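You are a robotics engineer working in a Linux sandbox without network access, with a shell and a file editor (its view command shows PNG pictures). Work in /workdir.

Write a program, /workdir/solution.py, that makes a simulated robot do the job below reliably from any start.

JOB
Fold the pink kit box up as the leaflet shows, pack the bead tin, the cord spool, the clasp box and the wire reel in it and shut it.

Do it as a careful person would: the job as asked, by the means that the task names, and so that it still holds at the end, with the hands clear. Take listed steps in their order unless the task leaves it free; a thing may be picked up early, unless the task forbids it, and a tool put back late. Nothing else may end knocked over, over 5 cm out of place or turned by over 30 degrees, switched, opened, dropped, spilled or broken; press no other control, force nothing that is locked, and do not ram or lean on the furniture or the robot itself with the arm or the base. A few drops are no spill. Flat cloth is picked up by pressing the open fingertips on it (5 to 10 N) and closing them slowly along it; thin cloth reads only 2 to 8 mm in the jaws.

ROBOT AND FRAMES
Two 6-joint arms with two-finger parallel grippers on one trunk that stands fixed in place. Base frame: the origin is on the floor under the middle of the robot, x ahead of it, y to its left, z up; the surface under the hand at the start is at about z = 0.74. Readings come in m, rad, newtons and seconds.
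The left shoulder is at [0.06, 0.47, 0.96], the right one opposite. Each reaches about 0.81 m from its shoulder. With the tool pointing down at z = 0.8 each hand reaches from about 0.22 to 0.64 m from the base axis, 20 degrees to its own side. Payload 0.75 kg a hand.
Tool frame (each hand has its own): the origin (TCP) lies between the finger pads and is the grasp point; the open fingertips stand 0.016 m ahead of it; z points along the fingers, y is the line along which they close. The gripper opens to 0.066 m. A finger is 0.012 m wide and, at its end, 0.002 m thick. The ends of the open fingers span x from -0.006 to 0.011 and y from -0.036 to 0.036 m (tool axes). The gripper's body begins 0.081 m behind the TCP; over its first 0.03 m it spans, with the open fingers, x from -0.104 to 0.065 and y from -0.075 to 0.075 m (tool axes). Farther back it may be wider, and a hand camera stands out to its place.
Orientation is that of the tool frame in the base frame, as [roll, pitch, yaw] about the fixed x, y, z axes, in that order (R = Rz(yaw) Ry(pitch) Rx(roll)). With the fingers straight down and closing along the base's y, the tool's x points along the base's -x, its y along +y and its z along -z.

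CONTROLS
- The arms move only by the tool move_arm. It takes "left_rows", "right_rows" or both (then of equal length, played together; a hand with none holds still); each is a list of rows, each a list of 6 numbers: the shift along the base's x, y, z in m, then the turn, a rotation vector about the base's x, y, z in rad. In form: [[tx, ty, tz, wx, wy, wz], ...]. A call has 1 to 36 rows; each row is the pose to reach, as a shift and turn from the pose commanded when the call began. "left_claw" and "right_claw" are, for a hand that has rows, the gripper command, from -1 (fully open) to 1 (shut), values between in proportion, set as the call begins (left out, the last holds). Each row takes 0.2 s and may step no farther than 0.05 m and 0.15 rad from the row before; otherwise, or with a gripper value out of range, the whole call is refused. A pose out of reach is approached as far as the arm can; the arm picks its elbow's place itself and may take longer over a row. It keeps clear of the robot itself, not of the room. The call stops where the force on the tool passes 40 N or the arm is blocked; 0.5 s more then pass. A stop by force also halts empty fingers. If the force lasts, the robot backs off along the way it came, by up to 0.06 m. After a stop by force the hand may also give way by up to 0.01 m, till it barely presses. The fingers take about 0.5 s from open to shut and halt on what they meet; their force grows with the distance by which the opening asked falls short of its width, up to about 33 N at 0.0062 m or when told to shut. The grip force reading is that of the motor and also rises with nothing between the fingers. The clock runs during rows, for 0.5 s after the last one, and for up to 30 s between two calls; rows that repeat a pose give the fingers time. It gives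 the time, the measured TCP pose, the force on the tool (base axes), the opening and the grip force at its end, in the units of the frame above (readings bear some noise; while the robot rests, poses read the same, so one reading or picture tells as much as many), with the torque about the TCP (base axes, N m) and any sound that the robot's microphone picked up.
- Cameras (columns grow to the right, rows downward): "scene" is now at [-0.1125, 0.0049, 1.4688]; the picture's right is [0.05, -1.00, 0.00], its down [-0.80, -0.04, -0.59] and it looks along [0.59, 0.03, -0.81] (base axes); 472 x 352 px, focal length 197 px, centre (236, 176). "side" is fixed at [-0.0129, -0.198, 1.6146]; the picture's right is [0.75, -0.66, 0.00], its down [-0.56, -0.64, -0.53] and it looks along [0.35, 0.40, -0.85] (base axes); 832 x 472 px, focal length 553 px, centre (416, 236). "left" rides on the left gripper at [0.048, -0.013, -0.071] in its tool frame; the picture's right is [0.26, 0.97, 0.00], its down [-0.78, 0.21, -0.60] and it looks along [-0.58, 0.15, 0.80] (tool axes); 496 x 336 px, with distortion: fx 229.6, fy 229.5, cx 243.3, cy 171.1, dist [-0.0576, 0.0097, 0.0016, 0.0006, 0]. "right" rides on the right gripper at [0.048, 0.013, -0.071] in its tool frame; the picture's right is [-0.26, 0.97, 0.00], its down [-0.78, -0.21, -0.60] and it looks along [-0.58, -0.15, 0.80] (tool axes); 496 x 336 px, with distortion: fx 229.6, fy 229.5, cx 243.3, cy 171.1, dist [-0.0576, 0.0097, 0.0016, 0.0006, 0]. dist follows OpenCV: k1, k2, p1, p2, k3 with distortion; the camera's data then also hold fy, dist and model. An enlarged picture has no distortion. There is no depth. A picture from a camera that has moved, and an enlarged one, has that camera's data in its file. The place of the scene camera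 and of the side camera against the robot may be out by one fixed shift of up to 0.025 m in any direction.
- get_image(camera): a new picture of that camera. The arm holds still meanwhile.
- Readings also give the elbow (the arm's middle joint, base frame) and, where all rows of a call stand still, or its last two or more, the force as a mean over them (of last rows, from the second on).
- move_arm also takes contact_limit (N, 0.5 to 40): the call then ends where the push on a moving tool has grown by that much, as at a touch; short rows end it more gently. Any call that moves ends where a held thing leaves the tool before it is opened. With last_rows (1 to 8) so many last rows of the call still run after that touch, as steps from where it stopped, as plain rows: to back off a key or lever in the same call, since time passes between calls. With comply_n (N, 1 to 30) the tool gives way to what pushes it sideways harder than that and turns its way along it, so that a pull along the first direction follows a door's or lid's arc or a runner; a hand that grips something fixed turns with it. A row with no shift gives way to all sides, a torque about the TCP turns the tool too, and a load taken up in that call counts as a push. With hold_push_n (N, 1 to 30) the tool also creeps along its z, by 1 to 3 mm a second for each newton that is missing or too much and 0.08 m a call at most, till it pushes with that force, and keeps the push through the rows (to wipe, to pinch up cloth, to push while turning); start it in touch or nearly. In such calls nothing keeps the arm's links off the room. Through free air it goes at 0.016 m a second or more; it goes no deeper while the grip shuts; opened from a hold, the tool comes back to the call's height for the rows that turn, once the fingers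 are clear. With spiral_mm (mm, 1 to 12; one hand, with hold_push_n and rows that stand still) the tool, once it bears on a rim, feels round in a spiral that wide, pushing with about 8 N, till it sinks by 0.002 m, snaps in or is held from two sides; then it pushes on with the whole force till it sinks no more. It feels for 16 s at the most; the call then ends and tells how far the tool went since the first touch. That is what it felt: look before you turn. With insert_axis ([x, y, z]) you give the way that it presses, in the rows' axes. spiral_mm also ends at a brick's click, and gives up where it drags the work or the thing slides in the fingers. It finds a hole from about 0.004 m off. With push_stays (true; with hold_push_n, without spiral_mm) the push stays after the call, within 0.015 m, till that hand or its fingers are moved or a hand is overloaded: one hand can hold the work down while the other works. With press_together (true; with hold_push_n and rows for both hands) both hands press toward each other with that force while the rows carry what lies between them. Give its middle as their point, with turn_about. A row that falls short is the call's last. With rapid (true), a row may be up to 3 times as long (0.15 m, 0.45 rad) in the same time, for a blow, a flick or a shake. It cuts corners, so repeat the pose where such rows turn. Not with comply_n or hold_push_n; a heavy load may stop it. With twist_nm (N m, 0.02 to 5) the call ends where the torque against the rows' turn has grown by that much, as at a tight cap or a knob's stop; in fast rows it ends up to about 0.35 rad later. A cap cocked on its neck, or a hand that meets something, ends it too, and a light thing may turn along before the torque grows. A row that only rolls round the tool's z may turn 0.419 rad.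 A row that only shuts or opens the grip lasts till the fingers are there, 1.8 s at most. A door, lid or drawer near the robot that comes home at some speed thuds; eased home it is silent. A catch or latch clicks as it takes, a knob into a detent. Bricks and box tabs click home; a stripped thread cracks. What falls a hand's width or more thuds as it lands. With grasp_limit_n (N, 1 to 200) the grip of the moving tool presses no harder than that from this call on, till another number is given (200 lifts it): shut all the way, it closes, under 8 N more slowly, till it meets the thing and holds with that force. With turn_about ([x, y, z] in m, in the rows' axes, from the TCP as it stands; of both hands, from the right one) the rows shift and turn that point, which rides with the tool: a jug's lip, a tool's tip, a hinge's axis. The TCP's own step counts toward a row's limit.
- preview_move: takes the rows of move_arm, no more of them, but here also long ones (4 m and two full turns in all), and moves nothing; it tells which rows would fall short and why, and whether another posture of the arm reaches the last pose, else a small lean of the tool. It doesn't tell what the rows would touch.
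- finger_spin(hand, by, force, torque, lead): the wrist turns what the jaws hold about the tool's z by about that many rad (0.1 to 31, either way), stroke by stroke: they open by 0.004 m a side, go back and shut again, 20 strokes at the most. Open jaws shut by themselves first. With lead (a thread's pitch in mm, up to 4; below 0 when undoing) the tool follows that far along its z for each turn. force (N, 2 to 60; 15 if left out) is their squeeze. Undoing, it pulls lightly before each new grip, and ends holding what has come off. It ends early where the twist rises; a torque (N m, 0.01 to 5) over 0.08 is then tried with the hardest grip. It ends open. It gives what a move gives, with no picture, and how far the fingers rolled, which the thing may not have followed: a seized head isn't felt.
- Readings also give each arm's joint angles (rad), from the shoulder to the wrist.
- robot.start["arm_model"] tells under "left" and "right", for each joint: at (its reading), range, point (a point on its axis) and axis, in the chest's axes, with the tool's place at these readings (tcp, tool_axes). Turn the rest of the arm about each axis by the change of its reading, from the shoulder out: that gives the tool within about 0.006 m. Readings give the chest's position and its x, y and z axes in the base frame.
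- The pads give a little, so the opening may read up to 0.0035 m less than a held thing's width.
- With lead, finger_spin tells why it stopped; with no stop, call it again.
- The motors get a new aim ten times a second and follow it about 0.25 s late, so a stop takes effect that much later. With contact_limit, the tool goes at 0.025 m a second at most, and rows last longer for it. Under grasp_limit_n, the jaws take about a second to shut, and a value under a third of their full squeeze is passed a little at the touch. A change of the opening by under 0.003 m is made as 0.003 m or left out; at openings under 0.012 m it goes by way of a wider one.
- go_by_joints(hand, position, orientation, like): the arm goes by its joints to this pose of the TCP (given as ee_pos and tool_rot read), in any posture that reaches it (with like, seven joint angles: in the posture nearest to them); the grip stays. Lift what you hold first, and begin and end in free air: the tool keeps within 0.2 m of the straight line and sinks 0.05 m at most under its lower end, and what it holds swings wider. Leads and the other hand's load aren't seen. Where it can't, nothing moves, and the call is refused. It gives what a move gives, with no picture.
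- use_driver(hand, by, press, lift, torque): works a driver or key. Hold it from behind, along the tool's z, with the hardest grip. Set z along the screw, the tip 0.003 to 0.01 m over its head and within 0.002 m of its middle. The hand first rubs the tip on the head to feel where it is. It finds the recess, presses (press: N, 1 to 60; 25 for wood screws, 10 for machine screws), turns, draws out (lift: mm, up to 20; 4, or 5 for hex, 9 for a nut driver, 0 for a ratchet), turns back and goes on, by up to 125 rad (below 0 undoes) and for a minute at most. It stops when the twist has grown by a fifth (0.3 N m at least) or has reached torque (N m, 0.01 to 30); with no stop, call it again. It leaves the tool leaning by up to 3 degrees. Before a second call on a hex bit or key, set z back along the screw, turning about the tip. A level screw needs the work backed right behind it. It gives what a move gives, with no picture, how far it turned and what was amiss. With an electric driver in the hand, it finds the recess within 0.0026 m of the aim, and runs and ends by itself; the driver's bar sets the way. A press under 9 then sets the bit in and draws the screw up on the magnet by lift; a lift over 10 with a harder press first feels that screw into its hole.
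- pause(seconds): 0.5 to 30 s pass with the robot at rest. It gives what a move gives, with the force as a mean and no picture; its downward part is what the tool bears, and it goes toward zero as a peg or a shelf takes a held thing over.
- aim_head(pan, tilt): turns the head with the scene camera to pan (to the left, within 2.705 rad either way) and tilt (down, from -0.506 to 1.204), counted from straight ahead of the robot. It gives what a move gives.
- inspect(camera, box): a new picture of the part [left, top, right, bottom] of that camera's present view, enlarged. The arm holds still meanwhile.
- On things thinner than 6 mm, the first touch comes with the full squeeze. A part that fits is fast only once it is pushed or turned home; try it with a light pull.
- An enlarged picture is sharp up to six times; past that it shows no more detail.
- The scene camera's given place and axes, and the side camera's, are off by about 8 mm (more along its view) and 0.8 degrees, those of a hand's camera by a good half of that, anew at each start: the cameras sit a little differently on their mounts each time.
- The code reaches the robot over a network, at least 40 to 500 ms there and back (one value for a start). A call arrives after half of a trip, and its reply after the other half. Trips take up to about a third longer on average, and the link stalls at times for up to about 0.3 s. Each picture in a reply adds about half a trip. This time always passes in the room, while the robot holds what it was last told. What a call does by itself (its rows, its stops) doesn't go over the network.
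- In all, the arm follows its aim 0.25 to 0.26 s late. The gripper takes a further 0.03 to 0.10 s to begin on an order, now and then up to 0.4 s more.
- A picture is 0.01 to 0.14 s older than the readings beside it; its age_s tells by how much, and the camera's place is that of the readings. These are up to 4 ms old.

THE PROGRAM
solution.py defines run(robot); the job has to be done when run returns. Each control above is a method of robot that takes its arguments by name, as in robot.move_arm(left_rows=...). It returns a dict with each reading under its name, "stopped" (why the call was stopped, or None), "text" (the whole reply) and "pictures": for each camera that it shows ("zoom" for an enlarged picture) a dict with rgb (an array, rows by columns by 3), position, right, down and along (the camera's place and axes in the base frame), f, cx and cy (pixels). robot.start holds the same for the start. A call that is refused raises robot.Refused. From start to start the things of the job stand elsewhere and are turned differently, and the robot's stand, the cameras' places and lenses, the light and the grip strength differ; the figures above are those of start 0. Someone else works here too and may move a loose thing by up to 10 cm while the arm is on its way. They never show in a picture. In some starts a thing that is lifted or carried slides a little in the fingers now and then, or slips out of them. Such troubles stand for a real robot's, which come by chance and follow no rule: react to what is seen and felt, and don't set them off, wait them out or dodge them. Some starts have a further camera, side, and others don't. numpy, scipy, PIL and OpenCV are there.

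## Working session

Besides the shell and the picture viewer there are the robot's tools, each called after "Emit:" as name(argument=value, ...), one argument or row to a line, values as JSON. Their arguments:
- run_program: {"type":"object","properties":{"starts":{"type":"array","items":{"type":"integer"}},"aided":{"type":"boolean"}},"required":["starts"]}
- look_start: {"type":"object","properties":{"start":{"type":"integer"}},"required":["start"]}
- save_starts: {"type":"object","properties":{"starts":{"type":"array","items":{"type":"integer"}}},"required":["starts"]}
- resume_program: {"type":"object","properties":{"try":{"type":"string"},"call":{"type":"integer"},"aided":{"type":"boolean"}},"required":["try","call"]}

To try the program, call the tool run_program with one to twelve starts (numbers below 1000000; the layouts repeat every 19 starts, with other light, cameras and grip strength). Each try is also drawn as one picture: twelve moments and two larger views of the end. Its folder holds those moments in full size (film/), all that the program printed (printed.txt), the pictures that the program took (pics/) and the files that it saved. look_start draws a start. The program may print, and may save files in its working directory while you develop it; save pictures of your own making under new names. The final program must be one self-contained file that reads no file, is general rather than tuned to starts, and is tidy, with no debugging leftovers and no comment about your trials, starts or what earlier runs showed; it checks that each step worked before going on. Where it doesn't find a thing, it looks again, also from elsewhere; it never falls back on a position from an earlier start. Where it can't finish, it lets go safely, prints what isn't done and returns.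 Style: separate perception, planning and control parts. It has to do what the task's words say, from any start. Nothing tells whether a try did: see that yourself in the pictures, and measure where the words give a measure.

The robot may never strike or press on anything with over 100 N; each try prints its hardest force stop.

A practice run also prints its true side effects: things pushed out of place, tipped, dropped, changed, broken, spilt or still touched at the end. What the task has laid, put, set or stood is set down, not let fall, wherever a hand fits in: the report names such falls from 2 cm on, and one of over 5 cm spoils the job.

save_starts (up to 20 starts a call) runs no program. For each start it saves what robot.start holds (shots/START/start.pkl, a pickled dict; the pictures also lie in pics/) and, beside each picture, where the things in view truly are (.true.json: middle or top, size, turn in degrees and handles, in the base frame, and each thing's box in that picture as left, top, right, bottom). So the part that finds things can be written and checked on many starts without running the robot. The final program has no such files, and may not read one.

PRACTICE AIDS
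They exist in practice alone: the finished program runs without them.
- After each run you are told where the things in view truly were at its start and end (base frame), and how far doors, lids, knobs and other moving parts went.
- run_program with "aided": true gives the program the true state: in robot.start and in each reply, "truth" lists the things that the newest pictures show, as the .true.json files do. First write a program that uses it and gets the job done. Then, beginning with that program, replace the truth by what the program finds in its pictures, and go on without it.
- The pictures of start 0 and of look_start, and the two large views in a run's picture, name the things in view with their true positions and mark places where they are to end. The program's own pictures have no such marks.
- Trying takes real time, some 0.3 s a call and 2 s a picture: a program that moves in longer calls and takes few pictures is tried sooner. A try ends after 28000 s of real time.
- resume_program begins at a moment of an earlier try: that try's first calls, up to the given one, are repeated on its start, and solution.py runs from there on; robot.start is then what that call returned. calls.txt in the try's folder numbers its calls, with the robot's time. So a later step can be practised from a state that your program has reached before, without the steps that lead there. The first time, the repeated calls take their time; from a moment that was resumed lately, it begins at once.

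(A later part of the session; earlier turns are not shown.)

```bash
cd /workdir/dev; cat src/40_see.py src/50_plan.py
```

```text
# ======================================================================== perception: cameras and the flat blank


class View:
    """A picture with its camera's lens and pose."""

    def __init__(self, picture):
        self.rgb = np.asarray(picture["rgb"])
        self.focal = np.array([picture["f"], picture.get("fy", picture["f"])], float)
        self.centre = np.array([picture["cx"], picture["cy"]], float)
        self.distortion = np.array(picture["dist"], float) if picture.get("dist") is not None else None
        u, _, v = np.linalg.svd(np.column_stack([picture["right"], picture["down"], picture["along"]]))
        self.axes, self.position = u @ v, np.array(picture["position"], float)

    def rays(self, pixels):
        """Directions in the camera's own axes."""
        flat = (np.asarray(pixels, float).reshape(-1, 2) - self.centre) / self.focal
        if self.distortion is not None and len(flat):
            flat = cv2.undistortPoints(flat[:, None], np.eye(3), self.distortion)[:, 0]
        return np.column_stack([flat, np.ones(len(flat))])

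    def project(self, points):
        seen = (np.asarray(points) - self.position) @ self.axes
        flat = seen[..., :2] / np.maximum(seen[..., 2:], 1e-3)
        if self.distortion is not None:
            k1, k2, p1, p2 = self.distortion[:4]
            r2 = np.minimum((flat ** 2).sum(-1, keepdims=True), 4)
            flat = flat * (1 + k1 * r2 + k2 * r2 ** 2 + 2 * (flat @ [p2, p1])[..., None]) + r2 * [p2, p1]
        return flat * self.focal + self.centre

    def from_above(self, centre, half, pitch, height):
        """The picture laid on a level plane, rows along x and columns along y, with the grid's points."""
        steps = np.arange(-half, half + pitch / 2, pitch)
        x, y = np.meshgrid(centre[0] + steps, centre[1] + steps, indexing="ij")
        grid = np.dstack([x, y, np.full_like(x, height)])
        pixels = (self.project(grid) - 0.5).astype(np.float32)
        return cv2.remap(self.rgb, pixels[..., 0], pixels[..., 1], cv2.INTER_LINEAR), grid


def channels(rgb, blur=0.8):
    return cv2.GaussianBlur(rgb.astype(np.float32), (0, 0), blur).transpose(2, 0, 1)


def is_card(r, g, b):
    return (r > 1.02 * g) & (r > 95) & (b > 0.86 * g)


def is_table(r, g, b):
    return (g > r) & (g > b) & (g > 35)


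def find_blank(view):
    """Rough place of the flat blank, from its shape as seen from above, or None."""
    pitch = 5 * MM
    top, grid = view.from_above((0.4, 0.0), 0.8, pitch, FLOOR)
    r, g, b = channels(top)
    pink = (r > 1.06 * g) & (r > 110) & (b > 0.93 * g) & (b < r)
    evidence = pink.astype(np.float32) - 2 * is_table(r, g, b).astype(np.float32)
    reach = 64
    best = (0.0, None)
    for yaw in np.arange(-180, 180, 3) * DEG:
        shape = np.zeros((2 * reach + 1,) * 2, np.uint8)
        corners = OUTLINE @ turn(EZ * yaw)[:2, :2].T / pitch + reach
        cv2.fillPoly(shape, [np.round(corners[:, ::-1]).astype(np.int32)], 1)
        rim = cv2.dilate(shape, np.ones((7, 7), np.uint8)) - shape
        score = cv2.filter2D(evidence, -1, (shape - 0.5 * rim).astype(np.float32),
                             borderType=cv2.BORDER_CONSTANT) / shape.sum()
        peak = np.unravel_index(score.argmax(), score.shape)
        if score[peak] > best[0]:
            best = (score[peak], Box(*grid[peak][:2], yaw))
    return best[1] if best[0] > 0.5 else None


def card_rim(view):
    """Rays through the line between card and table, and rays one pixel outside it."""
    r, g, b = channels(view.rgb)
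    card = cv2.morphologyEx(is_card(r, g, b).astype(np.uint8), cv2.MORPH_OPEN, np.ones((3, 3)))
    rim = card - cv2.erode(card, cv2.getStructuringElement(cv2.MORPH_CROSS, (3, 3)))
    rows, columns = np.array(np.nonzero(rim[6:-6, 6:-6])) + 6
    soft = cv2.GaussianBlur(card.astype(np.float32), (0, 0), 1.8)
    normals = -np.column_stack([cv2.Sobel(soft, -1, 1, 0)[rows, columns], cv2.Sobel(soft, -1, 0, 1)[rows, columns]])
    normals /= np.linalg.norm(normals, axis=1, keepdims=True) + 1e-9
    steps = np.arange(-3, 6.01, 0.25)
    across = np.array([rows[:, None] + normals[:, 1:] * steps, columns[:, None] + normals[:, :1] * steps])
    red = map_coordinates(r, across, order=3, mode="nearest")
    beyond = [map_coordinates(c, across[..., -1], order=1, mode="nearest") for c in (r, g, b)]
    keep = is_table(*beyond) & (red[:, 0] - red[:, -1] > 30)
    fall = np.maximum(red[:, :24] - red[:, 2:26], 0) ** 4 + 1e-9
    pixels = np.column_stack([columns, rows]) + 0.5 + normals * (fall @ steps[1:25] / fall.sum(1))[:, None]
    return view.rays(pixels[keep]), view.rays((pixels + normals)[keep])


def outline_samples():
    points, normals = [], []
    for a, b in zip(OUTLINE, np.roll(OUTLINE, -1, 0)):
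        count = max(1, int(np.linalg.norm(b - a) / (0.5 * MM)))
        points.append(a + np.outer((np.arange(count) + 0.5) / count, b - a))
        normals.append(np.tile(unit([a[1] - b[1], b[0] - a[0]]), (count, 1)))
    return cKDTree(np.vstack(points)), np.vstack(normals)


OUTLINE_POINTS, OUTLINE_NORMALS = outline_samples()
Sighting = namedtuple("Sighting", "axes position weight good")


def outline_misfit(axes, position, rays, outer_rays):
    """Pixels by which rays miss the blank's outline, for a camera pose in the blank's frame."""
    hits = []
    for bundle in (rays @ axes.T, outer_rays @ axes.T):
        hits.append(position[:2] + bundle[:, :2] * (CARD / 2 - position[2]) / np.minimum(bundle[:, 2:], -0.05))
    distance, nearest = OUTLINE_POINTS.query(hits[0])
    normals, pixel = OUTLINE_NORMALS[nearest], hits[1] - hits[0]
    off = ((hits[0] - OUTLINE_POINTS.data[nearest]) * normals).sum(1)
    off = np.where(distance > np.abs(off) + 0.4 * MM, np.sign(off) * distance, off)
    return off / np.maximum(np.abs((pixel * normals).sum(1)), 0.5 * np.linalg.norm(pixel, axis=1) + 1e-9)


def sight_blank(rim, axes, position, box, scales=(20, 6, 2, 0.6)):
    """A camera's pose in the flat blank's frame, refined from a guess of it in the room."""
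    axes, position = box.axes.T @ axes, (position - box.origin) @ box.axes
    if len(rim[0]) < 150:
        return Sighting(axes, position, np.zeros((6, 6)), False)
    spread = np.array([0.05] * 3 + [0.02] * 3)
    change = np.zeros(7)
    for scale in scales:
        def misfit(x):
            return np.r_[outline_misfit(turn(x[:3]) @ axes, position + x[3:6], *rim) - x[6],
                         x[:6] / spread * scale, np.full(9, x[6] * scale / 2)]
        fit = least_squares(misfit, change, loss="cauchy", f_scale=scale, x_scale=np.r_[spread, 2], max_nfev=25)
        change = fit.x
    off = fit.fun[:len(rim[0])]
    near = np.abs(off) < 1
    covariance = np.linalg.inv(fit.jac.T @ fit.jac + 1e-6 * np.eye(7))[:6, :6] + np.diag([1e-6] * 3 + [4e-8] * 3)
    good = near.mean() > 0.6 and np.sqrt(np.mean(off[near] ** 2)) < 0.45 and abs(change[6]) < 1.5
    return Sighting(turn(change[:3]) @ axes, position + change[3:6],
                    np.linalg.cholesky(np.linalg.inv(covariance)).T, good)


def sighting_misfit(sighting, axes, position, box):
    return sighting.weight @ np.r_[turn_vector(box.axes.T @ axes @ sighting.axes.T),
                                   (position - box.origin) @ box.axes - sighting.position]


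def place_blank(rim, camera, box):
    """Place of the flat blank, refined from a guess, for a camera whose pose is known; None if it does not fit."""
    def misfit(x):
        guess = Box(*x[:3])
        return np.r_[outline_misfit(guess.axes.T @ camera.axes, (camera.position - guess.origin) @ guess.axes, *rim)
                     - x[3], np.full(9, x[3])]
    if len(rim[0]) < 150:
        return None
    x = np.array([box.x, box.y, box.yaw, 0])
    for scale in (20, 6, 2, 0.6):
        x = least_squares(misfit, x, loss="cauchy", f_scale=scale, x_scale=[0.01, 0.01, 0.05, 1], max_nfev=25).x
    return Box(*x[:3]) if (np.abs(misfit(x)) < 1.5).mean() > 0.6 else None


Shot = namedtuple("Shot", "view rim box")


def calibrate_arm(model, mount, shots):
    """Fits an arm's errors to its hand camera's shots of the flat blank; tells how many of them agree."""
    joints = []
    for shot in shots:
        tool = shot.view.axes @ mount[0].T
        joints.append(model.read_joints(shot.view.position - tool @ mount[1], tool))
    for scales in ((20, 6, 2, 0.6), (5, 2, 0.6), (2, 0.6)):
        seen = [(q, sight_blank(shot.rim, *model.camera_pose(q, mount), shot.box, scales), shot.box)
                for q, shot in zip(joints, shots)]
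        seen = [entry for entry in seen if entry[1].good]

        def misfit(x):
            model.error = x * ERROR_SPREAD
            return np.concatenate([sighting_misfit(sighting, *model.camera_pose(q, mount), box)
                                   for q, sighting, box in seen] + [x])
        fit = least_squares(misfit, model.error / ERROR_SPREAD, loss="soft_l1", f_scale=2, max_nfev=40)
        model.error = fit.x * ERROR_SPREAD
    return int((np.linalg.norm(fit.fun[:6 * len(seen)].reshape(-1, 6), axis=1) < 6).sum())


# ======================================================================== planning

Way = namedtuple("Way", "tip rotation force", defaults=(np.zeros(3),))
OPEN, SHUT = 66 * MM, 0.0
FENCE_GAP, GRASP_ROOM = 31 * MM, 18 * MM
CREASE_SPRING = 0.55  # N m for each radian of a first fold and each metre of crease


def lean(box, tilt=0, toward=0, spin=180):
    """Tool axes from degrees in the box's frame: the azimuth of the tool's x, then the fingers' tilt and its way."""
    hinge = np.array([np.sin(toward * DEG), -np.cos(toward * DEG), 0])
    return box.axes @ turn(hinge * tilt * DEG) @ turn(EZ * (spin + 180) * DEG) @ DOWN


def shifted(way, shift):
    return Way(way.tip + shift, way.rotation)


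def swung(way, centre, vector):
    """A pose turned about a point."""
    rotation = turn(vector)
    return way._replace(tip=centre + rotation @ (way.tip - centre), rotation=rotation @ way.rotation)


def reaching(model, tip, least=0):
    """The most upright pose at a point that the arm reaches with ease, or None."""
    heading = np.arctan2(*(tip - model.shoulder)[1::-1])
    for tilt in range(least, 41, 5):
        rotation = turn(EZ * heading) @ turn(-EY * tilt * DEG) @ turn(-EZ * heading) @ DOWN
        q = model.solve(tip, rotation)
        if comfortable(q) and q[2] > 0.8:
            return Way(tip, rotation)
    return None


def easier(model, way):
    """Of a pose and its twin with the fingers swapped, the one that rolls the wrist less."""
    return min((way, way._replace(rotation=way.rotation @ turn(EZ * np.pi))),
               key=lambda twin: abs(model.solve(*twin[:2])[5]))


def board_push(model, board, goal):
    """Start and end of a push with open fingers on an edge, or astride a corner, of the goods board."""
    shift = np.append(goal - board.xy, 0)
    heading = np.arctan2(shift[1], shift[0])
    eighth = round((heading - board.yaw) / (45 * DEG))
    facing = board.yaw + eighth * 45 * DEG
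    forward, course = turn(EZ * facing)[:, 0], turn(EZ * np.clip(heading, facing - 0.2, facing + 0.2))[:, 0]
    behind = (BOARD_HALF * np.sqrt(2) - OPEN / 2 if eighth % 2 else BOARD_HALF) + 6.5 * MM
    tip = np.append(board.xy, TABLE + 5 * MM) - behind * forward
    slope = 0.22 if np.linalg.norm((tip - model.shoulder)[:2]) > 0.54 else 0
    touch = easier(model, Way(tip, tool_frame(-EZ - slope * forward, forward)))
    return shifted(touch, -0.012 * forward), shifted(touch, (shift @ course) * course)


class Stroke:
    """The arc on which a fingertip pushes a panel round its crease.

    Each key holds an angle of the crease, the spot on the flat blank that the fingertip follows there
    (millimetres) and the hand's lean (degrees). Of open fingers, the lower one pushes.
    """

    def __init__(self, box, panel, keys, gap=SHUT):
        self.box, self.name, self.panel = box, panel, PANELS[panel]
        self.keys, self.gap = np.array(keys, float), gap
        lower = -np.sign(lean(box, *self.keys[0, 3:])[2, 1])
        self.points = finger_points(gap, [lower] if gap else [1, -1])
        self.blade = EY * lower * gap / 2
        self.along = np.cross(EZ, self.panel.outward)
        spot = np.append(self.keys[-1, 1:3], 0) * MM
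        self.face = next(panel.corners for panel in PANELS.values() if within(panel.corners, spot[None]))
        self.radius = (spot - self.panel.pivot) @ self.panel.outward
        self.spring = (CREASE_SPRING * np.ptp(self.panel.corners @ self.along)
                       / np.ptp(self.panel.corners @ self.panel.outward))

    def way(self, angle, push=0.0):
        x, y, *hand = (np.interp(angle / DEG, self.keys[:, 0], column) for column in self.keys[:, 1:].T)
        box, rotation = self.box.folded({self.name: angle}), lean(self.box, *hand)
        return Way(box.on(self.name, [x * MM, y * MM, 0]) - rotation @ self.blade, rotation,
                   push * box.placement(self.name)[0][:, 2])

    def arc(self, start, end, push=0.0):
        count = int(abs(end - start) * self.radius / (6 * MM)) + 1
        return [self.way(angle, push) for angle in np.linspace(start, end, count + 1)[1:]]

    def pushed(self, way):
        """The angle to which the fingers push the panel in a pose."""
        rotation, shift = self.box.placement(self.panel.parent)
        local = (way.tip + self.points @ way.rotation.T - shift) @ rotation - self.panel.pivot
        out, up = local @ self.panel.outward, local[:, 2]
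        radius = np.hypot(out, up)
        flat = self.panel.pivot + np.outer(local @ self.along, self.along) + np.outer(radius, self.panel.outward)
        touching = within(self.face, flat)
        touching[0] = True
        angles = wrap(np.arctan2(up, out) - np.pi / 2) + np.pi / 2 + CARD / 2 / radius
        return angles[touching].max()

    def angle_for(self, wanted):
        """How far round its arc the fingertip has to go to push the panel to an angle."""
        angle = wanted
        for _ in range(12):
            angle += 0.6 * (wanted - self.pushed(self.way(angle)))
        return angle


def roll_way(box, wall, roll, gap):
    """Pose in which the right hand's far finger pushes the front wall and its inner wall to angles in degrees."""
    folded = box.folded({"front wall": wall * DEG, "wall top": min(0.7 * roll, 90) * DEG,
                         "inner wall": max(0.3 * roll, roll - 90) * DEG})
    touch = folded.on("inner wall", MM * np.array([-156, -30, -1.4]))
    behind = 18 * MM * max(0, np.sin((115 - wall - roll) * DEG)) + 1.8 * MM + gap / 2
    push = np.interp(roll, (0, 15, 35, 60), (2, 5.5, 5.5, 4)) * folded.placement("inner wall")[0][:, 2]
    return Way(touch - behind * box.axes[:, 0], lean(box, spin=270), push)


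def front_grip(box, y, spin, height=24):
    return Way(box.at(-68.3, y, height), lean(box, spin=spin))


def fence_way(box, tilt, x=-73, height=32):
    """Pose with the right hand's lower fingertip on the front wall and its upper one over that wall."""
    rotation = lean(box, tilt, 0, 90)
    return Way(box.at(x, 0, height) + rotation[:, 1] * FENCE_GAP / 2, rotation)


def swing_way(box, back, lid, push=0):
    """Pose in which two fingertips push the back wall and the lid from behind to angles in degrees."""
    x, tilt = (np.interp(back + lid, (45, 66, 88, 135, 156), values)
               for values in ((226, 222, 188, 182, 172), (46, 42, 38, 30, 24)))
    folded = box.folded({"back wall": back * DEG, "lid": lid * DEG})
    behind = 1.4 + 5.5 * abs(np.sin((back + lid + tilt) * DEG))
    return Way(folded.on("lid", MM * np.array([x, 0, -behind])), lean(box, tilt, 180, 0),
               push * folded.placement("lid")[0][:, 2])


def tuck_way(box, lid, flap, push=0, off=1.4):
    """Pose with the right hand's lower fingertip on the flap and its upper one over the lid; angles in degrees."""
    folded = box.folded({"back wall": 90 * DEG, "lid": lid * DEG, "lid flap": flap * DEG})
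    rotation = lean(box, 45, 0, 90)
    return Way(folded.on("lid flap", MM * np.array([279, 0, -off])) + rotation[:, 1] * FENCE_GAP / 2, rotation,
               push * box.axes[:, 0])


def slab_points(place, length, width, height):
    """Points all over the top of a flat thing; one that is as wide as long and small counts as round."""
    x, y = (grid.ravel() for grid in np.meshgrid(*(np.linspace(-size / 2, size / 2, int(size / 0.004))
                                                   for size in (length, width))))
    keep = np.hypot(x, y) <= (length / 2 + MM if length == width < 0.1 else 1)
    return np.column_stack([x, y, 0 * x])[keep] @ turn(EZ * place.yaw).T + [*place.xy, place.foot + height]


def box_points(box):
    """Points all over the panels, but for the floor."""
    flat = np.pad(np.mgrid[-0.175:0.295:0.004, -0.135:0.135:0.004].reshape(2, -1).T, ((0, 0), (0, 1)))
    return np.vstack([box.on(name, flat[within(panel.corners, flat)]) for name, panel in PANELS.items() if panel.parent])


def plan_grasp(model, name, goods, board, box):
    """The pose in which to take a good with most room for the fingers, and its width between them."""
    good, (length, width) = goods[name], MM * np.array(GOODS[name])
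    near = [slab_points(place, *MM * np.array(GOODS[other]), GOODS_HEIGHT)
            for other, place in goods.items() if other != name] + [box_points(box)]
    if good.foot < BOARD_TOP:
        near.append(slab_points(board, 2 * BOARD_HALF, 2 * BOARD_HALF, BOARD_TOP - TABLE))
    obstacles, upright = cKDTree(np.vstack(near)), reaching(model, np.append(good.xy, good.foot + 3 * MM))
    if not upright:
        raise Failed(f"the {name} is out of reach")
    if length == width:
        turns = [(box.yaw + angle * DEG, width) for angle in range(-90, 90, 15)]
    else:
        turns = [(wrap(2 * good.yaw + k * np.pi) / 2, size) for k, size in enumerate((width, length))]
    grasps = []
    for angle, size in turns:
        way = Way(upright.tip, upright.rotation @ turn(-EZ * angle))
        room = obstacles.query(way.tip + finger_points(size + GRASP_ROOM, [1, -1]) @ way.rotation.T)[0].min()
        grasps.append((min(room, 9 * MM) - abs(angle) * MM - 0.2 * size, way, size))
    return max(grasps, key=lambda grasp: grasp[0])[1:]


def slot_distances(box, goods):
    """For each good, how far it lies from each of the slots in the box."""
    return {name: np.array([np.linalg.norm(good.xy - box.at(*slot, 0)[:2]) for slot in SLOTS])
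            for name, good in goods.items()}


def line(model, start, end, step=0.03, turn_step=0.11):
    """Way points on a straight line; the tool turns as it would if the joints went straight there."""
    a, b = model.solve(*start[:2]), model.solve(*end[:2])
    swing = turn_vector(end.rotation @ start.rotation.T)
    count = max(1, int(np.ceil(np.linalg.norm(end.tip - start.tip) / step - 1e-6)))
    while True:
        shares = np.arange(count + 1) / count
        if np.linalg.norm(swing) < 0.6:
            rotations = [turn(swing * s) @ start.rotation for s in shares]
        else:
            rotations = [model.tip_pose(a + (b - a) * s)[1] for s in shares]
        if all(np.linalg.norm(turn_vector(r @ before.T)) <= turn_step for before, r in zip(rotations, rotations[1:])):
            return [Way(start.tip + (end.tip - start.tip) * s, r, start.force + (end.force - start.force) * s)
                    for s, r in zip(shares[1:], rotations[1:])]
        count += 1 + count // 6


def comfortable(q):
    """Whether joint angles keep clear of their stops, a straight elbow and a straight wrist."""
    return 0.55 < q[2] < 2.9 and q[1] < 1.19 and abs(q[3]) < 2.6 and 0.3 < q[4] < 2.12 and abs(q[5]) < 2.9


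def survey_poses(model, box, count):
    """Varied hand poses from which the hand's camera sees much of the flat blank's outline."""
    random = np.random.default_rng(0)
    rim = box.on("floor", np.pad(OUTLINE_POINTS.data[::40], ((0, 0), (0, 1))))
    poses = []
    for _ in range(20000):
        tip = box.at(random.uniform(-120, 140), random.uniform(-140, 140), random.uniform(70, 150))
        heading = np.arctan2(*(tip - model.shoulder)[1::-1])
        rotation = (turn(EZ * heading) @ turn([random.uniform(-0.6, 0.6), random.uniform(-0.8, 0.3), 0])
                    @ turn(EZ * random.uniform(-2.4, 2.4)) @ DOWN)
        q = model.solve(tip, rotation)
        if not comfortable(q) or abs(q[3]) > 1.4 or q[4] < 0.5 or (tip - 0.13 * rotation[:, 2])[0] < 0.3:
            continue
        rays = (rim - tip) @ rotation - [0.045, 0, -0.087]
        ahead, aside = np.arctan2(-rays[:, 0], rays[:, 2]), np.arctan2(rays[:, 1], np.hypot(rays[:, 0], rays[:, 2]))
        in_view = (ahead > 0.1) & (ahead < 1.2) & (np.abs(aside) < np.where(ahead < 0.45, 0.7, 0.3))
        if in_view.mean() > 0.3:
            poses.append((q, Way(tip, rotation)))
            if len(poses) == 12 * count:
                break
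    chosen = poses[:1]
    while len(chosen) < min(count, len(poses)):
        chosen.append(max(poses, key=lambda pose: min(
            np.linalg.norm((pose[0] - q) * [4, 2, 1.5, 1, 1, 0.6]) for q, _ in chosen)))
    return [way for _, way in sorted(chosen, key=lambda pose: pose[0][5] + pose[0][3])]
```

```bash
cd /workdir/dev; cat src/60_control.py src/70_job.py
```

```text
# ======================================================================== control

MOST_ROWS = 36


class Arm:
    """One arm's state, and the commands that make its soft joints follow a path of the fingertips."""

    def __init__(self, side, start):
        chest = np.array(start["chest position"]) + start["arm_model"][side]["point"][1]
        self.side, self.model = side, ArmModel(side, chest)
        self.heading = np.zeros(6)
        self.take(start)
        self.commanded, self.target = (self.read[0], DOWN), self.pose

    def take(self, reply):
        self.read = (np.array(reply[self.side + "_ee_pos"]),
                     Rotation.from_euler("xyz", reply[self.side + "_tool_rot"]).as_matrix())
        self.q = self.model.read_joints(*self.read)
        self.gap = reply[self.side + "_finger_gap"]
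        self.force = np.array(reply[self.side + "_ft_force"])

    @property
    def pose(self):
        return Way(*self.model.tip_pose(self.q))

    def drive(self, way):
        """A way point's joint angles, and how far beyond them to aim for its force."""
        q = self.model.solve(way.tip, way.rotation)
        return q, self.model.tip_jacobian(q).T @ way.force / STIFFNESS

    def aims(self, path):
        """Poses to command for a path, with sag, friction and the wanted push allowed for."""
        poses, before = [], sum(self.drive(self.target))
        for way in path:
            q, push = self.drive(way)
            self.heading = np.clip(self.heading + (q + push - before) / 0.002, -1, 1)
            load = self.model.load(q)
            poses.append(self.model.read_pose(q - SAG * load + push
                                              + self.heading * (PLAY + PLAY_PER_LOAD * np.abs(load))))
            before = q + push
        self.target = path[-1]
        return poses


def short_steps(starts, aims):
    """The hands' lists of poses, made equally long and filled in so that no row steps too far."""
    rows = {side: [starts[side]] for side in aims}
    for k in range(max(map(len, aims.values()))):
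        steps = {}
        for side, poses in aims.items():
            (position, rotation), (new_position, new_rotation) = rows[side][-1], poses[min(k, len(poses) - 1)]
            steps[side] = position, rotation, new_position - position, turn_vector(new_rotation @ rotation.T)
        count = 1 + int(max(max(np.linalg.norm(step[2]) / 0.048, np.linalg.norm(step[3]) / 0.145)
                            for step in steps.values()))
        for side, (position, rotation, shift, swing) in steps.items():
            rows[side] += [(position + shift * share, turn(swing * share) @ rotation)
                           for share in np.arange(1, count + 1) / count]
    return {side: poses[1:] for side, poses in rows.items()}


class Body:
    """The robot's arms, head and cameras."""

    def __init__(self, robot):
        self.robot = robot
        self.arms = {side: Arm(side, robot.start) for side in SIDES}
        self.mounts = {side: [] for side in SIDES}
        self.heard = ""
        self.scene = None

    def take(self, reply):
        for arm in self.arms.values():
            arm.take(reply)
        self.heard += reply["text"].lower()

    def unwind(self, side, position, rotation):
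        """Goes by the joints to a read pose, after which the commanded pose is known exactly."""
        self.take(self.robot.go_by_joints(hand=side, position=[float(v) for v in position],
                                          orientation=Rotation.from_matrix(rotation).as_euler("xyz").tolist()))
        arm = self.arms[side]
        arm.commanded, arm.target = (np.array(position, float), rotation), arm.pose

    def follow(self, paths, gaps=None, carrying=False, **options):
        """Plays paths of one way point a row, together; gaps gives openings of the fingers."""
        aims = {side: self.arms[side].aims(path) for side, path in paths.items()}
        for side, gap in (gaps or {}).items():
            if gap is not None:
                options[side + "_claw"] = float(np.clip(1 - 2 * gap / OPEN, -1, 1))
        for _ in range(20):
            aims = short_steps({side: arm.commanded for side, arm in self.arms.items()}, aims)
            played = self.play({side: poses[:MOST_ROWS] for side, poses in aims.items()}, options, carrying)
            aims = {side: poses[played:] for side, poses in aims.items()}
            if not any(aims.values()):
                return
        raise Failed("a move did not come to its end")

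    def play(self, aims, options, carrying):
        """One call of move_arm; tells how many rows were played. Card that gives in the jaws may end it early."""
        rows = {}
        for side, poses in aims.items():
            position, rotation = self.arms[side].commanded
            rows[side + "_rows"] = [np.r_[p - position, turn_vector(r @ rotation.T)].tolist() for p, r in poses]
        reply = self.robot.move_arm(**rows, **options)
        self.take(reply)
        why = reply["stopped"] or ("out of reach" if "out of reach" in reply["text"] else "")
        for side, poses in aims.items():
            self.arms[side].commanded = self.arms[side].read if why else poses[-1]
        if not why:
            return MOST_ROWS
        if "left the tool" in why and not carrying:
            return int(re.search(r"row (\d+)", why + " row 1")[1]) - 1
        for side in aims:
            self.arms[side].target = self.arms[side].pose
        raise Failed(f"a move was cut short: {why}")

    def route(self, side, ways, step):
        """Straight lines from an arm's last target through way points."""
        arm = self.arms[side]
        return [point for start, end in zip([arm.target, *ways], ways) for point in line(arm.model, start, end, step)]

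    def go(self, side, *ways, step=0.035, gap=None, **options):
        self.follow({side: self.route(side, ways, step)}, {side: gap}, **options)

    def go_both(self, ways, step=0.035, gaps=None):
        self.follow({side: self.route(side, points, step) for side, points in ways.items()}, gaps)

    def line_up(self, side, way):
        """Brings a free hand exactly to a pose by repeating one approach; gives the pose aimed at for that."""
        arm, aim = self.arms[side], way
        outward = unit((way.tip - arm.model.shoulder) * [1, 1, 0])
        for attempt in range(3):
            if attempt:
                aim = shifted(aim, way.tip - arm.pose.tip)
            self.go(side, shifted(aim, MM * (9 * EZ - 4 * outward + 3 * np.cross(EZ, outward))))
            self.go(side, aim, step=0.003)
            if np.linalg.norm(arm.pose.tip - way.tip) < 0.7 * MM:
                break
        return aim

    def grip(self, side, gap, force=200):
        """Moves the fingers with the arm at rest; gives the opening that they come to."""
        arm = self.arms[side]
        self.follow({side: [arm.target] * (2 if gap else 5)}, {side: gap}, grasp_limit_n=force)
        return arm.gap

    def wait(self, seconds):
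        self.take(self.robot.pause(seconds=seconds))

    def aim_head(self, pan, tilt):
        self.take(self.robot.aim_head(pan=pan, tilt=tilt))
        self.scene = View(self.robot.get_image(camera="scene")["pictures"]["scene"])

    def look(self, points=None):
        """A scene picture, enlarged so that it just holds the points if any are given."""
        if points is None:
            view = View(self.robot.get_image(camera="scene")["pictures"]["scene"])
        else:
            pixels = self.scene.project(points)
            corners = np.clip([np.floor(pixels.min(0)), np.ceil(pixels.max(0))], 0, self.scene.rgb.shape[1::-1])
            view = View(self.robot.inspect(camera="scene", box=corners.astype(int).ravel().tolist())["pictures"]["zoom"])
        view.axes, view.position = self.scene.axes, self.scene.position
        return view

    def hand_view(self, side):
        view = View(self.robot.get_image(camera=side)["pictures"][side])
        position, rotation = self.arms[side].read
        self.mounts[side].append((rotation.T @ view.axes, (view.position - position) @ rotation))
        return view

    def mount(self, side):
        """The hand camera's given axes and place in the tool frame."""
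        axes, places = zip(*self.mounts[side])
        return Rotation.from_matrix(np.array(axes)).mean().as_matrix(), np.median(places, axis=0)


# ======================================================================== the job: making room

PARK = {side: Way(np.array([0.32, 0.30 * sign, 0.92]), DOWN) for side, sign in SIDES.items()}
AWAY = {side: Way(np.array([0.26, 0.42 * sign, 1.0]), DOWN) for side, sign in SIDES.items()}
BOARD_ASIDE = np.array([0.33, -0.385])
TRAY_SPOT, LID_SPOT, PACKING_SPOT, SHUTTING_SPOT = (0.385, 0.0), (0.31, 0.0), (0.35, -0.03), (0.34, 0.03)


class Bench:
    """What is known of the things on the table, and the moves that all steps share."""

    def __init__(self, robot):
        self.body = Body(robot)
        self.arms = self.body.arms
        self.box = self.board = self.board_home = None
        self.goods = {}
        self.shots = {side: [] for side in SIDES}

    def spot(self, x, y):
        """A point on the table that is given from the robot, as the cameras have it."""
        return np.array([x, y]) + np.mean([arm.model.error[3:5] for arm in self.arms.values()], axis=0)

    def park(self, *sides):
        self.body.go_both({side: [self.raised(side), PARK[side]] for side in sides or SIDES})

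    def raised(self, side, height=0.075):
        target = self.arms[side].target
        return shifted(target, max(0, TABLE + height - target.tip[2]) * EZ)

    def hover(self, side, way, gap, height=0.075):
        """Goes over the things on the table to above a pose."""
        above = shifted(way, max(0.015, TABLE + height - way.tip[2]) * EZ)
        self.body.go(side, self.raised(side, height))
        self.body.go(side, above, gap=gap, grasp_limit_n=200)

    def press(self, ways, force):
        """Brings hovering fingertips down on things and leans on them."""
        self.body.go_both({side: [shifted(way, 10 * MM * EZ)] for side, way in ways.items()}, step=0.02)
        self.body.go_both({side: [way] for side, way in ways.items()}, step=0.004)
        for shares in ((0.4, 0.7, 1), (1,)):
            for side in ways:
                arm = self.arms[side]
                arm.target = arm.pose._replace(force=arm.target.force)
            self.body.follow({side: [self.arms[side].target._replace(force=-force * share * EZ) for share in shares]
                              for side in ways})

    def unpress(self, *sides):
        paths = {}
        for side in sides:
            arm = self.arms[side]
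            paths[side] = ([arm.pose._replace(force=arm.target.force[2] * EZ / 2), arm.pose]
                           + line(arm.model, arm.pose, shifted(arm.pose, 0.025 * EZ), 0.009))
        self.body.follow(paths)

    def drag(self, starts, ends, force):
        """Slides a flat thing over the table under the fingertips."""
        for side, way in starts.items():
            self.hover(side, way, SHUT)
        self.press(starts, force)
        count = int(max(np.linalg.norm(ends[side].tip - starts[side].tip) for side in starts) / 0.008) + 1
        paths = {}
        for side, start in starts.items():
            shift, swing = ends[side].tip - start.tip, turn_vector(ends[side].rotation @ start.rotation.T)
            push = force * (0.4 * shift / max(np.linalg.norm(shift), 0.02) - EZ)
            touch = self.arms[side].pose.tip
            paths[side] = [Way(touch + shift * share, turn(swing * share) @ start.rotation, push)
                           for share in np.arange(count + 1) / count]
        self.body.follow(paths)
        self.unpress(*starts)

    def blank_rim(self, box):
        flat = np.pad(OUTLINE, ((0, 0), (0, 1)))
        views = [self.body.look(box.on("floor", flat[half] * 1.15)) for half in (flat[:, 0] < 0.13, flat[:, 0] > 0.06)]
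        return [np.vstack(rays) for rays in zip(*map(card_rim, views))]

    def see_blank(self):
        rough = find_blank(self.body.look())
        box = rough and place_blank(self.blank_rim(rough), self.body.scene, rough)
        if not box:
            raise Failed("the flat box was not found")
        self.box = box


def get_bearings(bench):
    """Finds the flat box and, by its known shape, the true pose of the scene camera."""
    body = bench.body
    for side in SIDES:
        body.unwind(side, AWAY[side].tip, DOWN)
    for pan, tilt in ((0.0, 0.95), (0.15, 1.05), (-0.15, 0.85)):
        body.aim_head(pan, tilt)
        box = find_blank(body.scene)
        sighting = box and sight_blank(bench.blank_rim(box), body.scene.axes, body.scene.position, box)
        if sighting and sighting.good:
            body.scene.axes, body.scene.position = box.axes @ sighting.axes, box.origin + box.axes @ sighting.position
            bench.box = box
            return
    raise Failed("the flat box was not found")


def calibrate(bench, count):
    """Measures each arm's errors with its own camera over the flat box."""
    body = bench.body
    for side, arm in bench.arms.items():
        for _ in range(3):
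            box, shots = bench.box, []
            for way in survey_poses(arm.model, box, count):
                body.go(side, way, way)
                view = body.hand_view(side)
                shots.append(Shot(view, card_rim(view), box))
            body.go(side, AWAY[side])
            bench.see_blank()
            if box.distance(bench.box) < 2 * MM:
                bench.shots[side] += shots
                if calibrate_arm(arm.model, body.mount(side), bench.shots[side]) >= 0.6 * len(bench.shots[side]):
                    break
        else:
            raise Failed(f"the {side} arm could not be calibrated")


def slide_board(bench, goal, tolerance):
    """Pushes the goods board by its edge with the right hand's open fingers."""
    body = bench.body
    for _ in range(6):
        bench.see_board()
        if np.linalg.norm(goal - bench.board.xy) < tolerance:
            return
        start, end = board_push(bench.arms["right"].model, bench.board, goal)
        bench.hover("right", start, OPEN)
        body.go("right", shifted(start, 0.012 * EZ))
        body.go("right", start, step=0.004)
        body.go("right", end, shifted(end, 0.008 * unit(start.tip - end.tip)), step=0.009)
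        body.go("right", bench.raised("right"), AWAY["right"])
    raise Failed("the goods board did not slide")


def centre_blank(bench):
    """Slides the flat box to where both hands reach all of its tray."""
    goal = Box(*bench.spot(*TRAY_SPOT), 0.0)
    for _ in range(8):
        box = bench.box
        if box.distance(goal) < 0.02:
            return
        starts, ends = ({side: reaching(bench.arms[side].model, place.at(30, 110 * sign, 3), least=10)
                         for side, sign in SIDES.items()} for place in (box, goal))
        if not all(starts.values()):
            side = "left" if starts["left"] else "right"
            starts, ends = ({side: reaching(bench.arms[side].model, place.at(0, 0, 3))} for place in (box, goal))
        bench.drag(starts, ends, 11)
        bench.body.go_both({side: [bench.raised(side), AWAY[side]] for side in SIDES})
        bench.see_blank()
    raise Failed("the flat box did not slide")
```

```bash
cd /workdir/dev; cat src/75_fold.py src/80_pack.py src/85_shut.py
```

```text
# ======================================================================== the job: folding

BLADE_GAP, BLADE_TILT = 56 * MM, 50
TRAY = {name: angle * DEG for name, angle in {"front wall": 89.5, "wall top": 80, "inner wall": 99, "left side": 89,
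                                              "right side": 89, "left front ear": 90, "right front ear": 90}.items()}


def lift_by_ear(bench, side):
    """Pinches a front ear of the flat box by its edges and raises it; gives the pose in which to let go."""
    body, arm = bench.body, bench.arms[side]
    way = Way(bench.box.at(-127.5, 109.7 * SIDES[side], 0), lean(bench.box))
    bench.hover(side, way, 42 * MM)
    aim = body.line_up(side, shifted(way, 0.006 * EZ))
    body.go(side, shifted(aim, -0.007 * EZ), step=0.002)
    if not 28 * MM < body.grip(side, SHUT, 10) < 39 * MM:
        raise Failed("the ear was missed")
    body.go(side, shifted(way, 0.034 * EZ), step=0.005)
    return shifted(way, 0.010 * EZ)


def lift_by_side(bench, side, x, rise):
    """Takes a standing side wall by its faces and raises the box's front; gives the pose in which to let go."""
    body, box, sign = bench.body, bench.box, SIDES[side]
    way = Way(box.on(side + " side", MM * np.array([x, 110 * sign, 0])),
              lean(box, 90 - box.angles[side + " side"] / DEG, -90 * sign))
    above = shifted(way, -0.035 * way.rotation[:, 2])
    bench.hover(side, above, 24 * MM)
    body.go(side, above, way, step=0.012)
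    body.grip(side, SHUT, 20)

    def lifted(share):
        rolled = swung(way, box.at(x, 86.5 * sign, 0), -sign * 3 * DEG * box.axes[:, 0])
        return swung(rolled, box.at(290, 0, 0), share * rise / ((290 - x) * MM) * box.axes[:, 1])
    body.go(side, lifted(0.2), lifted(1), step=0.005)
    return lifted(0.25)


def slide_under(bench, side, stroke, inward, release):
    """Slides a fingertip under the panel that the other hand holds up, which then lets go."""
    body, helper = bench.body, OTHER[side]
    under = shifted(stroke.way(0), 5 * MM * EZ)
    before = shifted(under, -0.03 * inward)
    bench.hover(side, before, stroke.gap)
    body.go(side, shifted(before, 0.012 * EZ))
    body.go(side, before, under, step=0.006)
    body.go(helper, release, step=0.006)
    body.grip(helper, max(bench.arms[helper].gap + 7 * MM, 20 * MM))
    body.go(helper, shifted(release, -0.04 * release.rotation[:, 2]), step=0.012)


def hold_down(bench, side, x, y, rotation, gap=SHUT, force=20):
    way = Way(bench.box.at(x, y, 3), rotation)
    bench.hover(side, way, gap)
    bench.press({side: way}, force)


def crease(bench, side, stroke, start, angle, most):
    """Pushes a panel round to an angle with up to most newtons, lets the crease set and backs off."""
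    body, arm = bench.body, bench.arms[side]
    end, push = stroke.angle_for(angle), stroke.spring * angle
    body.follow({side: stroke.arc(start, end, push)})
    for _ in range(7):
        lack = angle - stroke.pushed(arm.pose)
        if lack < 2 * DEG or push >= most:
            break
        q, aim = arm.drive(stroke.way(end, 1))
        give = stroke.way(end, 1).force @ arm.model.tip_jacobian(q) @ aim
        push = min(push + min(lack * stroke.radius / give, 6), most)
        body.follow({side: [stroke.way(end, push)]})
    body.wait(5)
    bench.note(f"{stroke.name} {push:.0f} N", stroke.pushed(arm.pose))
    body.follow({side: [arm.target._replace(force=arm.target.force * share) for share in (0.6, 0.3)]
                 + stroke.arc(end, stroke.angle_for(0.45 * angle) - 5 * DEG)})


def fold_side(bench, side):
    helper, sign = OTHER[side], SIDES[side]

    def planned():
        return Stroke(bench.box, side + " side", [(angle, -5, y * sign, BLADE_TILT, -90 * sign)
                                                  for angle, y in ((55, 120), (70, 125.5))], BLADE_GAP)
    if bench.box.angles[helper + " side"] < 30 * DEG:
        release = lift_by_ear(bench, helper)
    else:
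        release = lift_by_side(bench, helper, -52, 44 * MM)
    bench.note("lifted", 0)
    slide_under(bench, side, planned(), -sign * bench.box.axes[:, 1], release)
    hold_down(bench, helper, 0, -5 * sign, lean(bench.box, 30, 90 * sign))
    bench.see_box(side + " side")
    stroke = planned()
    crease(bench, side, stroke, 10 * DEG, 147 * DEG, 26)
    bench.body.go(side, bench.raised(side, 0.09))
    bench.unpress(helper)
    bench.park()
    bench.see_box(side + " side", side + " front ear", side + " back ear")


def fold_ear(bench, side, end):
    """end is -1 for the front ear and 1 for the back one."""
    sign, panel = SIDES[side], f"{side} {'back' if end > 0 else 'front'} ear"
    box = bench.box.folded({side + " side": bench.box.angles[side + " side"] - 11 * DEG})
    leans = [(0, 20, -125)] if end > 0 else [(10, 14, -70), (75, 23, -25)]
    stroke = Stroke(box, panel, [(angle, 111 * end, 110 * sign, tilt, toward * sign) for angle, tilt, toward in leans])
    start = stroke.angle_for(box.angles[panel]) - 3 * DEG
    bench.hover(side, stroke.way(start), SHUT)
    bench.body.go(side, stroke.way(start), step=0.012)
    crease(bench, side, stroke, start, 138 * DEG, 6)
    bench.body.go(side, bench.raised(side))
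    bench.see_box(panel)


def fold_ears(bench, side):
    helper = OTHER[side]
    hold_down(bench, helper, 0, 22 * SIDES[helper], lean(bench.box, 30, 90 * SIDES[side]))
    for end in (1, -1):
        fold_ear(bench, side, end)
    bench.unpress(helper)
    bench.park()


def raise_front(bench):
    """Folds the front wall up, with the inner wall still in line with it."""
    body = bench.body

    def planned():
        return Stroke(bench.box, "front wall", [(angle, -156, -66, BLADE_TILT, toward, toward + 90)
                                                for angle, toward in ((0, 115), (23, 92))], BLADE_GAP)
    release = lift_by_side(bench, "left", -42, 28 * MM)
    bench.note("lifted", 0)
    slide_under(bench, "right", planned(), bench.box.axes[:, 1], release)
    hold_down(bench, "left", 14, 18, lean(bench.box, 30, -130), force=24)
    bench.see_box("front wall")
    stroke = planned()
    body.follow({"right": stroke.arc(4 * DEG, 88 * DEG, 2)})
    body.wait(4)
    bench.note("wall", 0)
    body.follow({"right": stroke.arc(88 * DEG, 40 * DEG)})
    body.go("right", shifted(bench.arms["right"].target, -0.07 * bench.box.axes[:, 1]), PARK["right"])
    bench.see_box("front wall")


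def roll_front(bench):
    """Rolls the inner wall over the ears, pinches it to the front wall and rocks it till its tabs click."""
    body, box, arm = bench.body, bench.box, bench.arms["right"]
    start, gap = box.angles["front wall"] / DEG, 43 * MM
    before = shifted(roll_way(box, start, 0, SHUT), -0.008 * box.axes[:, 0])
    bench.hover("right", before, SHUT, 0.115)
    body.go("right", before, step=0.012)
    body.follow({"right": [roll_way(box, wall, 0, SHUT) for wall in np.linspace(start, 78, 8)]})
    body.go("right", roll_way(box, 78, 0, gap), step=0.008, gap=gap)
    body.follow({"right": [roll_way(box, min(angle, 91), max(angle - 91, 0), gap) for angle in range(81, 212, 5)]})
    for roll, gap in ((140, 33 * MM), (160, 23 * MM)):
        body.go("right", roll_way(box, 91, roll, gap), step=0.004, gap=gap)
    body.go("right", Way(box.at(-63, -30, 14), arm.target.rotation), step=0.003)
    body.heard = ""
    body.grip("right", SHUT)
    for _ in range(3):
        body.go("right", *(Way(box.at(-67.5, -30, 15), lean(box, tilt, 0, 270)) for tilt in (3, 6, 9, 9, 6, 3, 0, -4, 0)))
        if body.heard.count("click") >= 2:
            break
    body.grip("right", 24 * MM)
    bench.park("right")
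    bench.unpress("left")
    bench.park("left")
    bench.box = box.folded(TRAY)
    bench.see_box()


def take_box(bench, side, way):
    """Grips the tray's double front wall."""
    bench.hover(side, way, 24 * MM)
    bench.body.go(side, way, step=0.012)
    if not 5 * MM < bench.body.grip(side, SHUT, 25) < 14 * MM:
        raise Failed("the front wall was missed")


def lift_by_front(bench, side, spot, yaw=0.0):
    """Brings the tray to a spot and raises the lid off the table; gives the pose in which to let go."""
    grip = 10 * SIDES[side], 90 * SIDES[side]
    take_box(bench, side, front_grip(bench.box, *grip))
    box = bench.box = Box(*bench.spot(*spot), yaw, bench.box.angles)
    way = front_grip(box, *grip)
    raised = swung(shifted(way, 0.010 * EZ), box.at(-73, 0, 10), -4 * DEG * box.axes[:, 1])
    bench.body.go(side, shifted(bench.arms[side].target, 0.006 * EZ), raised, step=0.008)
    return swung(way, box.at(-73, 0, 0), -2 * DEG * box.axes[:, 1])


def fold_on_lid(bench, side, panel, keys, angle, hold, yaw=0.0):
    helper, sign = OTHER[side], SIDES[side]
    release = lift_by_front(bench, helper, LID_SPOT, yaw)
    bench.note("lifted", 0)
    slide_under(bench, side, Stroke(bench.box, panel, keys, BLADE_GAP), -sign * bench.box.axes[:, 1], release)
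    toward = 90 * sign - 2 * yaw / DEG
    hold_down(bench, helper, *hold, lean(bench.box, 30, toward, toward + 180), 50 * MM)
    bench.see_box(panel)
    crease(bench, side, Stroke(bench.box, panel, keys, BLADE_GAP), 10 * DEG, angle, 20)
    bench.body.go(side, shifted(bench.arms[side].target, 0.035 * sign * bench.box.axes[:, 1]), step=0.012)
    bench.body.go(side, bench.raised(side, 0.09))
    bench.unpress(helper)
    bench.park()
    bench.see_box(panel)


def fold_flap(bench):
    fold_on_lid(bench, "right", "lid flap", [(angle, 280, -54, BLADE_TILT, toward, toward + 90)
                                             for angle, toward in ((10, 84), (45, 94))], 98 * DEG, (168, 0), -8 * DEG)


def fold_wing(bench, side):
    sign = SIDES[side]
    fold_on_lid(bench, side, side + " lid wing", [(angle, 197, y * sign, BLADE_TILT, -90 * sign)
                                                  for angle, y in ((55, 108), (70, 113.5))], 150 * DEG, (178, -12 * sign))


def raise_back(bench):
    """Turns the lid up like a page, so that the back wall folds up with it."""
    body = bench.body
    keys = [(angle, 160, -69, BLADE_TILT, 90, spin) for angle, spin in ((10, 180), (85, 265))]
    release = lift_by_front(bench, "left", PACKING_SPOT)
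    slide_under(bench, "right", Stroke(bench.box, "back wall", keys, BLADE_GAP), bench.box.axes[:, 1], release)
    hold_down(bench, "left", -8, 5, lean(bench.box, 20, -90, 90), 50 * MM)
    bench.see_box("lid")
    stroke = Stroke(bench.box, "back wall", keys, BLADE_GAP)
    body.follow({"right": stroke.arc(4 * DEG, 90 * DEG, 2)})
    body.wait(4)
    bench.note("back", 0)
    body.follow({"right": stroke.arc(90 * DEG, 45 * DEG)})
    body.go("right", shifted(bench.arms["right"].target, -0.07 * bench.box.axes[:, 1]), PARK["right"])
    bench.unpress("left")
    bench.park("left")
    bench.see_box("back wall")
# ======================================================================== the job: packing

CARRY_HEIGHT = 0.062


def pick(bench, name):
    """Takes a good with the right hand, looking at it again from above it; gives its width in the jaws."""
    body, arm = bench.body, bench.arms["right"]
    way = None
    for _ in range(5):
        before, (way, width) = way, plan_grasp(arm.model, name, bench.goods, bench.board, bench.box)
        if before and np.linalg.norm(way.tip - before.tip) < 0.012:
            break
        bench.hover("right", way, OPEN, CARRY_HEIGHT)
        bench.see_good_below(name)
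    body.go("right", shifted(way, 0.024 * EZ), step=0.012, gap=width + GRASP_ROOM)
    body.go("right", shifted(way, (way.tip - arm.pose.tip) * [1, 1, 0]), step=0.005)
    if not -5 * MM < body.grip("right", SHUT, 16) - width < 3 * MM:
        raise Failed(f"the {name} was missed")
    return width


def put(bench, name, width, slot):
    """Carries the held good over the wall and sets it down in a slot."""
    body, arm = bench.body, bench.arms["right"]
    lifted = bench.raised("right", CARRY_HEIGHT)
    body.go("right", lifted, step=0.012, carrying=True)
    for _ in range(2):
        bench.see_box()
        way = Way(bench.box.at(*slot, 5), lean(bench.box))
        body.go("right", way._replace(tip=np.append(way.tip[:2], lifted.tip[2])), step=0.025, carrying=True)
    if arm.gap < width - 7 * MM:
        raise Failed(f"the {name} slipped")
    way = shifted(way, (way.tip - arm.pose.tip) * [1, 1, 0])
    body.go("right", shifted(way, 0.012 * EZ), step=0.01, carrying=True)
    body.go("right", way, step=0.003)
    bench.note(name, 0)
    body.grip("right", width + 9 * MM)
    body.go("right", bench.raised("right"), step=0.012)


def pack(bench):
    """Puts one good in the box that is not yet in a slot there."""
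    distances = slot_distances(bench.box, bench.goods)
    name = min(unpacked(bench), key=lambda name: distances[name].min())
    room = np.min([row for other, row in distances.items() if other != name], axis=0)
    put(bench, name, pick(bench, name), SLOTS[np.minimum(room, 0.048).argmax()])
    bench.body.go("right", AWAY["right"])
    bench.see_goods()


def unpacked(bench):
    return [name for name, row in slot_distances(bench.box, bench.goods).items() if row.min() > 0.012]


# ======================================================================== the job: shutting


def turn_box(bench):
    """Slides the box round by its front wall until that faces the right hand, which keeps hold."""
    body, start = bench.body, bench.box
    take_box(bench, "right", front_grip(start, 0, 90, 32))
    places = np.linspace([start.x, start.y, start.yaw], [*bench.spot(*SHUTTING_SPOT), 90 * DEG], 18)
    body.follow({"right": [shifted(front_grip(Box(*place), 0, 90, 32), 2 * MM * EZ) for place in places]})
    bench.box = Box(*places[-1], start.angles)
    hold = front_grip(bench.box, 0, 90, 32)
    body.go("right", hold, hold._replace(force=-6 * EZ))
    bench.see_box("back wall", "lid flap")


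def swing_lid(bench):
    """The left hand brings the lid over until its wings are in, while the right one keeps the box from sliding."""
    body, box = bench.body, bench.box
    scoop = [swing_way(box, back, 0) for back in np.linspace(box.angles["back wall"] / DEG - 2, 88, 16)]
    beyond = shifted(scoop[0], 0.04 * box.axes[:, 0])
    bench.hover("left", beyond, OPEN, 0.19)
    body.go("left", beyond, scoop[0], step=0.015)
    body.follow({"left": scoop + [swing_way(box, 90, lid, 3) for lid in range(0, 21, 4)]})
    bench.note("lid", 20 * DEG)
    body.go("right", front_grip(box, 0, 90, 32))
    body.go("right", fence_way(box, 0), gap=FENCE_GAP, grasp_limit_n=200)
    body.follow({"right": [fence_way(box, tilt) for tilt in range(6, 61, 6)]})
    bench.note("fence", 0)
    body.follow({"left": [swing_way(box, 90, lid, 3.5) for lid in range(22, 59, 4)]})
    body.go("right", fence_way(box, 60, -115, 38), step=0.008)
    body.follow({"left": [swing_way(box, 90, lid, 4) for lid in range(60, 69, 2)]})
    bench.box = box.folded({"back wall": 90 * DEG, "lid": 65 * DEG})
    bench.see_box("lid", "lid flap")


def tuck_flap(bench):
    """The right hand takes the lid over, bends the flap against the left one as a backstop and guides it in."""
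    body, box, left, right = bench.body, bench.box, bench.arms["left"], bench.arms["right"]
    ahead = box.axes[:, 0]
    over, on = (tuck_way(box, box.angles["lid"] / DEG, box.angles["lid flap"] / DEG, off=off) for off in (16, -2))
    body.go("right", shifted(over, -0.03 * ahead), over, step=0.012)
    body.go("right", on, step=0.004)
    stop = Way(box.at(78, 0, 36), lean(box, 35, 180, 0))
    body.go("left", bench.raised("left", 0.09), step=0.005)
    body.go("left", Way(box.at(90, 0, 75), stop.rotation), shifted(stop, 0.009 * ahead), step=0.012)
    body.go("left", stop, step=0.004)
    body.follow({"left": [stop._replace(force=-push * ahead) for push in (1.5, 3, 4.5)],
                 "right": [tuck_way(box, 65, flap, push) for flap, push in ((78, 1.5), (93, 3), (106, 4.5))]})
    bench.note("nudged", 0)
    lack = (right.target.tip - right.pose.tip + left.pose.tip - left.target.tip) @ ahead
    push = np.clip(4.5 + 0.5 * lack / MM, 2, 9)
    body.follow({"left": [stop._replace(force=-push * ahead)],
                 "right": [tuck_way(box, lid, 106, push) for lid in range(65, 78, 2)]})
    bench.note("tucked", push * DEG)
    if right.pose.tip[2] - right.target.tip[2] > 0.011:
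        raise Failed("the flap did not go in")
    tucked = right.target
    upper = tucked.tip + tucked.rotation[:, 1] * FENCE_GAP / 2
    body.follow({"left": [stop._replace(force=-push * share * ahead) for share in (0.66, 0.33, 0)],
                 "right": [swung(tucked._replace(force=tucked.force * max(0, 1 - angle / 18)), upper,
                                 angle * DEG * box.axes[:, 1]) for angle in np.linspace(6, 45, 7)]})
    body.go("left", shifted(stop, 0.03 * ahead))
    bench.park("left")
    bench.box = box.folded({"back wall": 87 * DEG, "lid": 80 * DEG, "lid flap": 90 * DEG})
    bench.see_box("lid")


def press_lid(bench):
    """One finger presses the lid down until the other rests on the front wall."""
    way = Way(bench.box.at(-52, 0, 50), lean(bench.box, 2, 180, 90))
    bench.body.go("right", shifted(way, 0.01 * EZ), step=0.004)
    bench.press({"right": way}, 12)
    bench.body.wait(6)
    bench.unpress("right")
    bench.park("right")
    bench.box = bench.box.folded({"lid": 93 * DEG})
    bench.see_box("lid")


def clear_board_place(bench):
    """Pushes the shut box to the left, off the place where the goods board lay."""
    body, box = bench.body, bench.box
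    shift = bench.board_home.xy[1] + 0.19 - box.y
    if shift > 0.005:
        touch = easier(bench.arms["right"].model, Way(box.at(-78, 0, 22), lean(box, 30, 0)))
        before = shifted(touch, -0.012 * box.axes[:, 0])
        bench.hover("right", before, OPEN)
        body.go("right", before, shifted(touch, shift * EY), shifted(before, shift * EY), step=0.009)
        body.go("right", bench.raised("right"), AWAY["right"])
        bench.box = Box(box.x, box.y + shift, box.yaw, box.angles)
        bench.see_box("lid")
```

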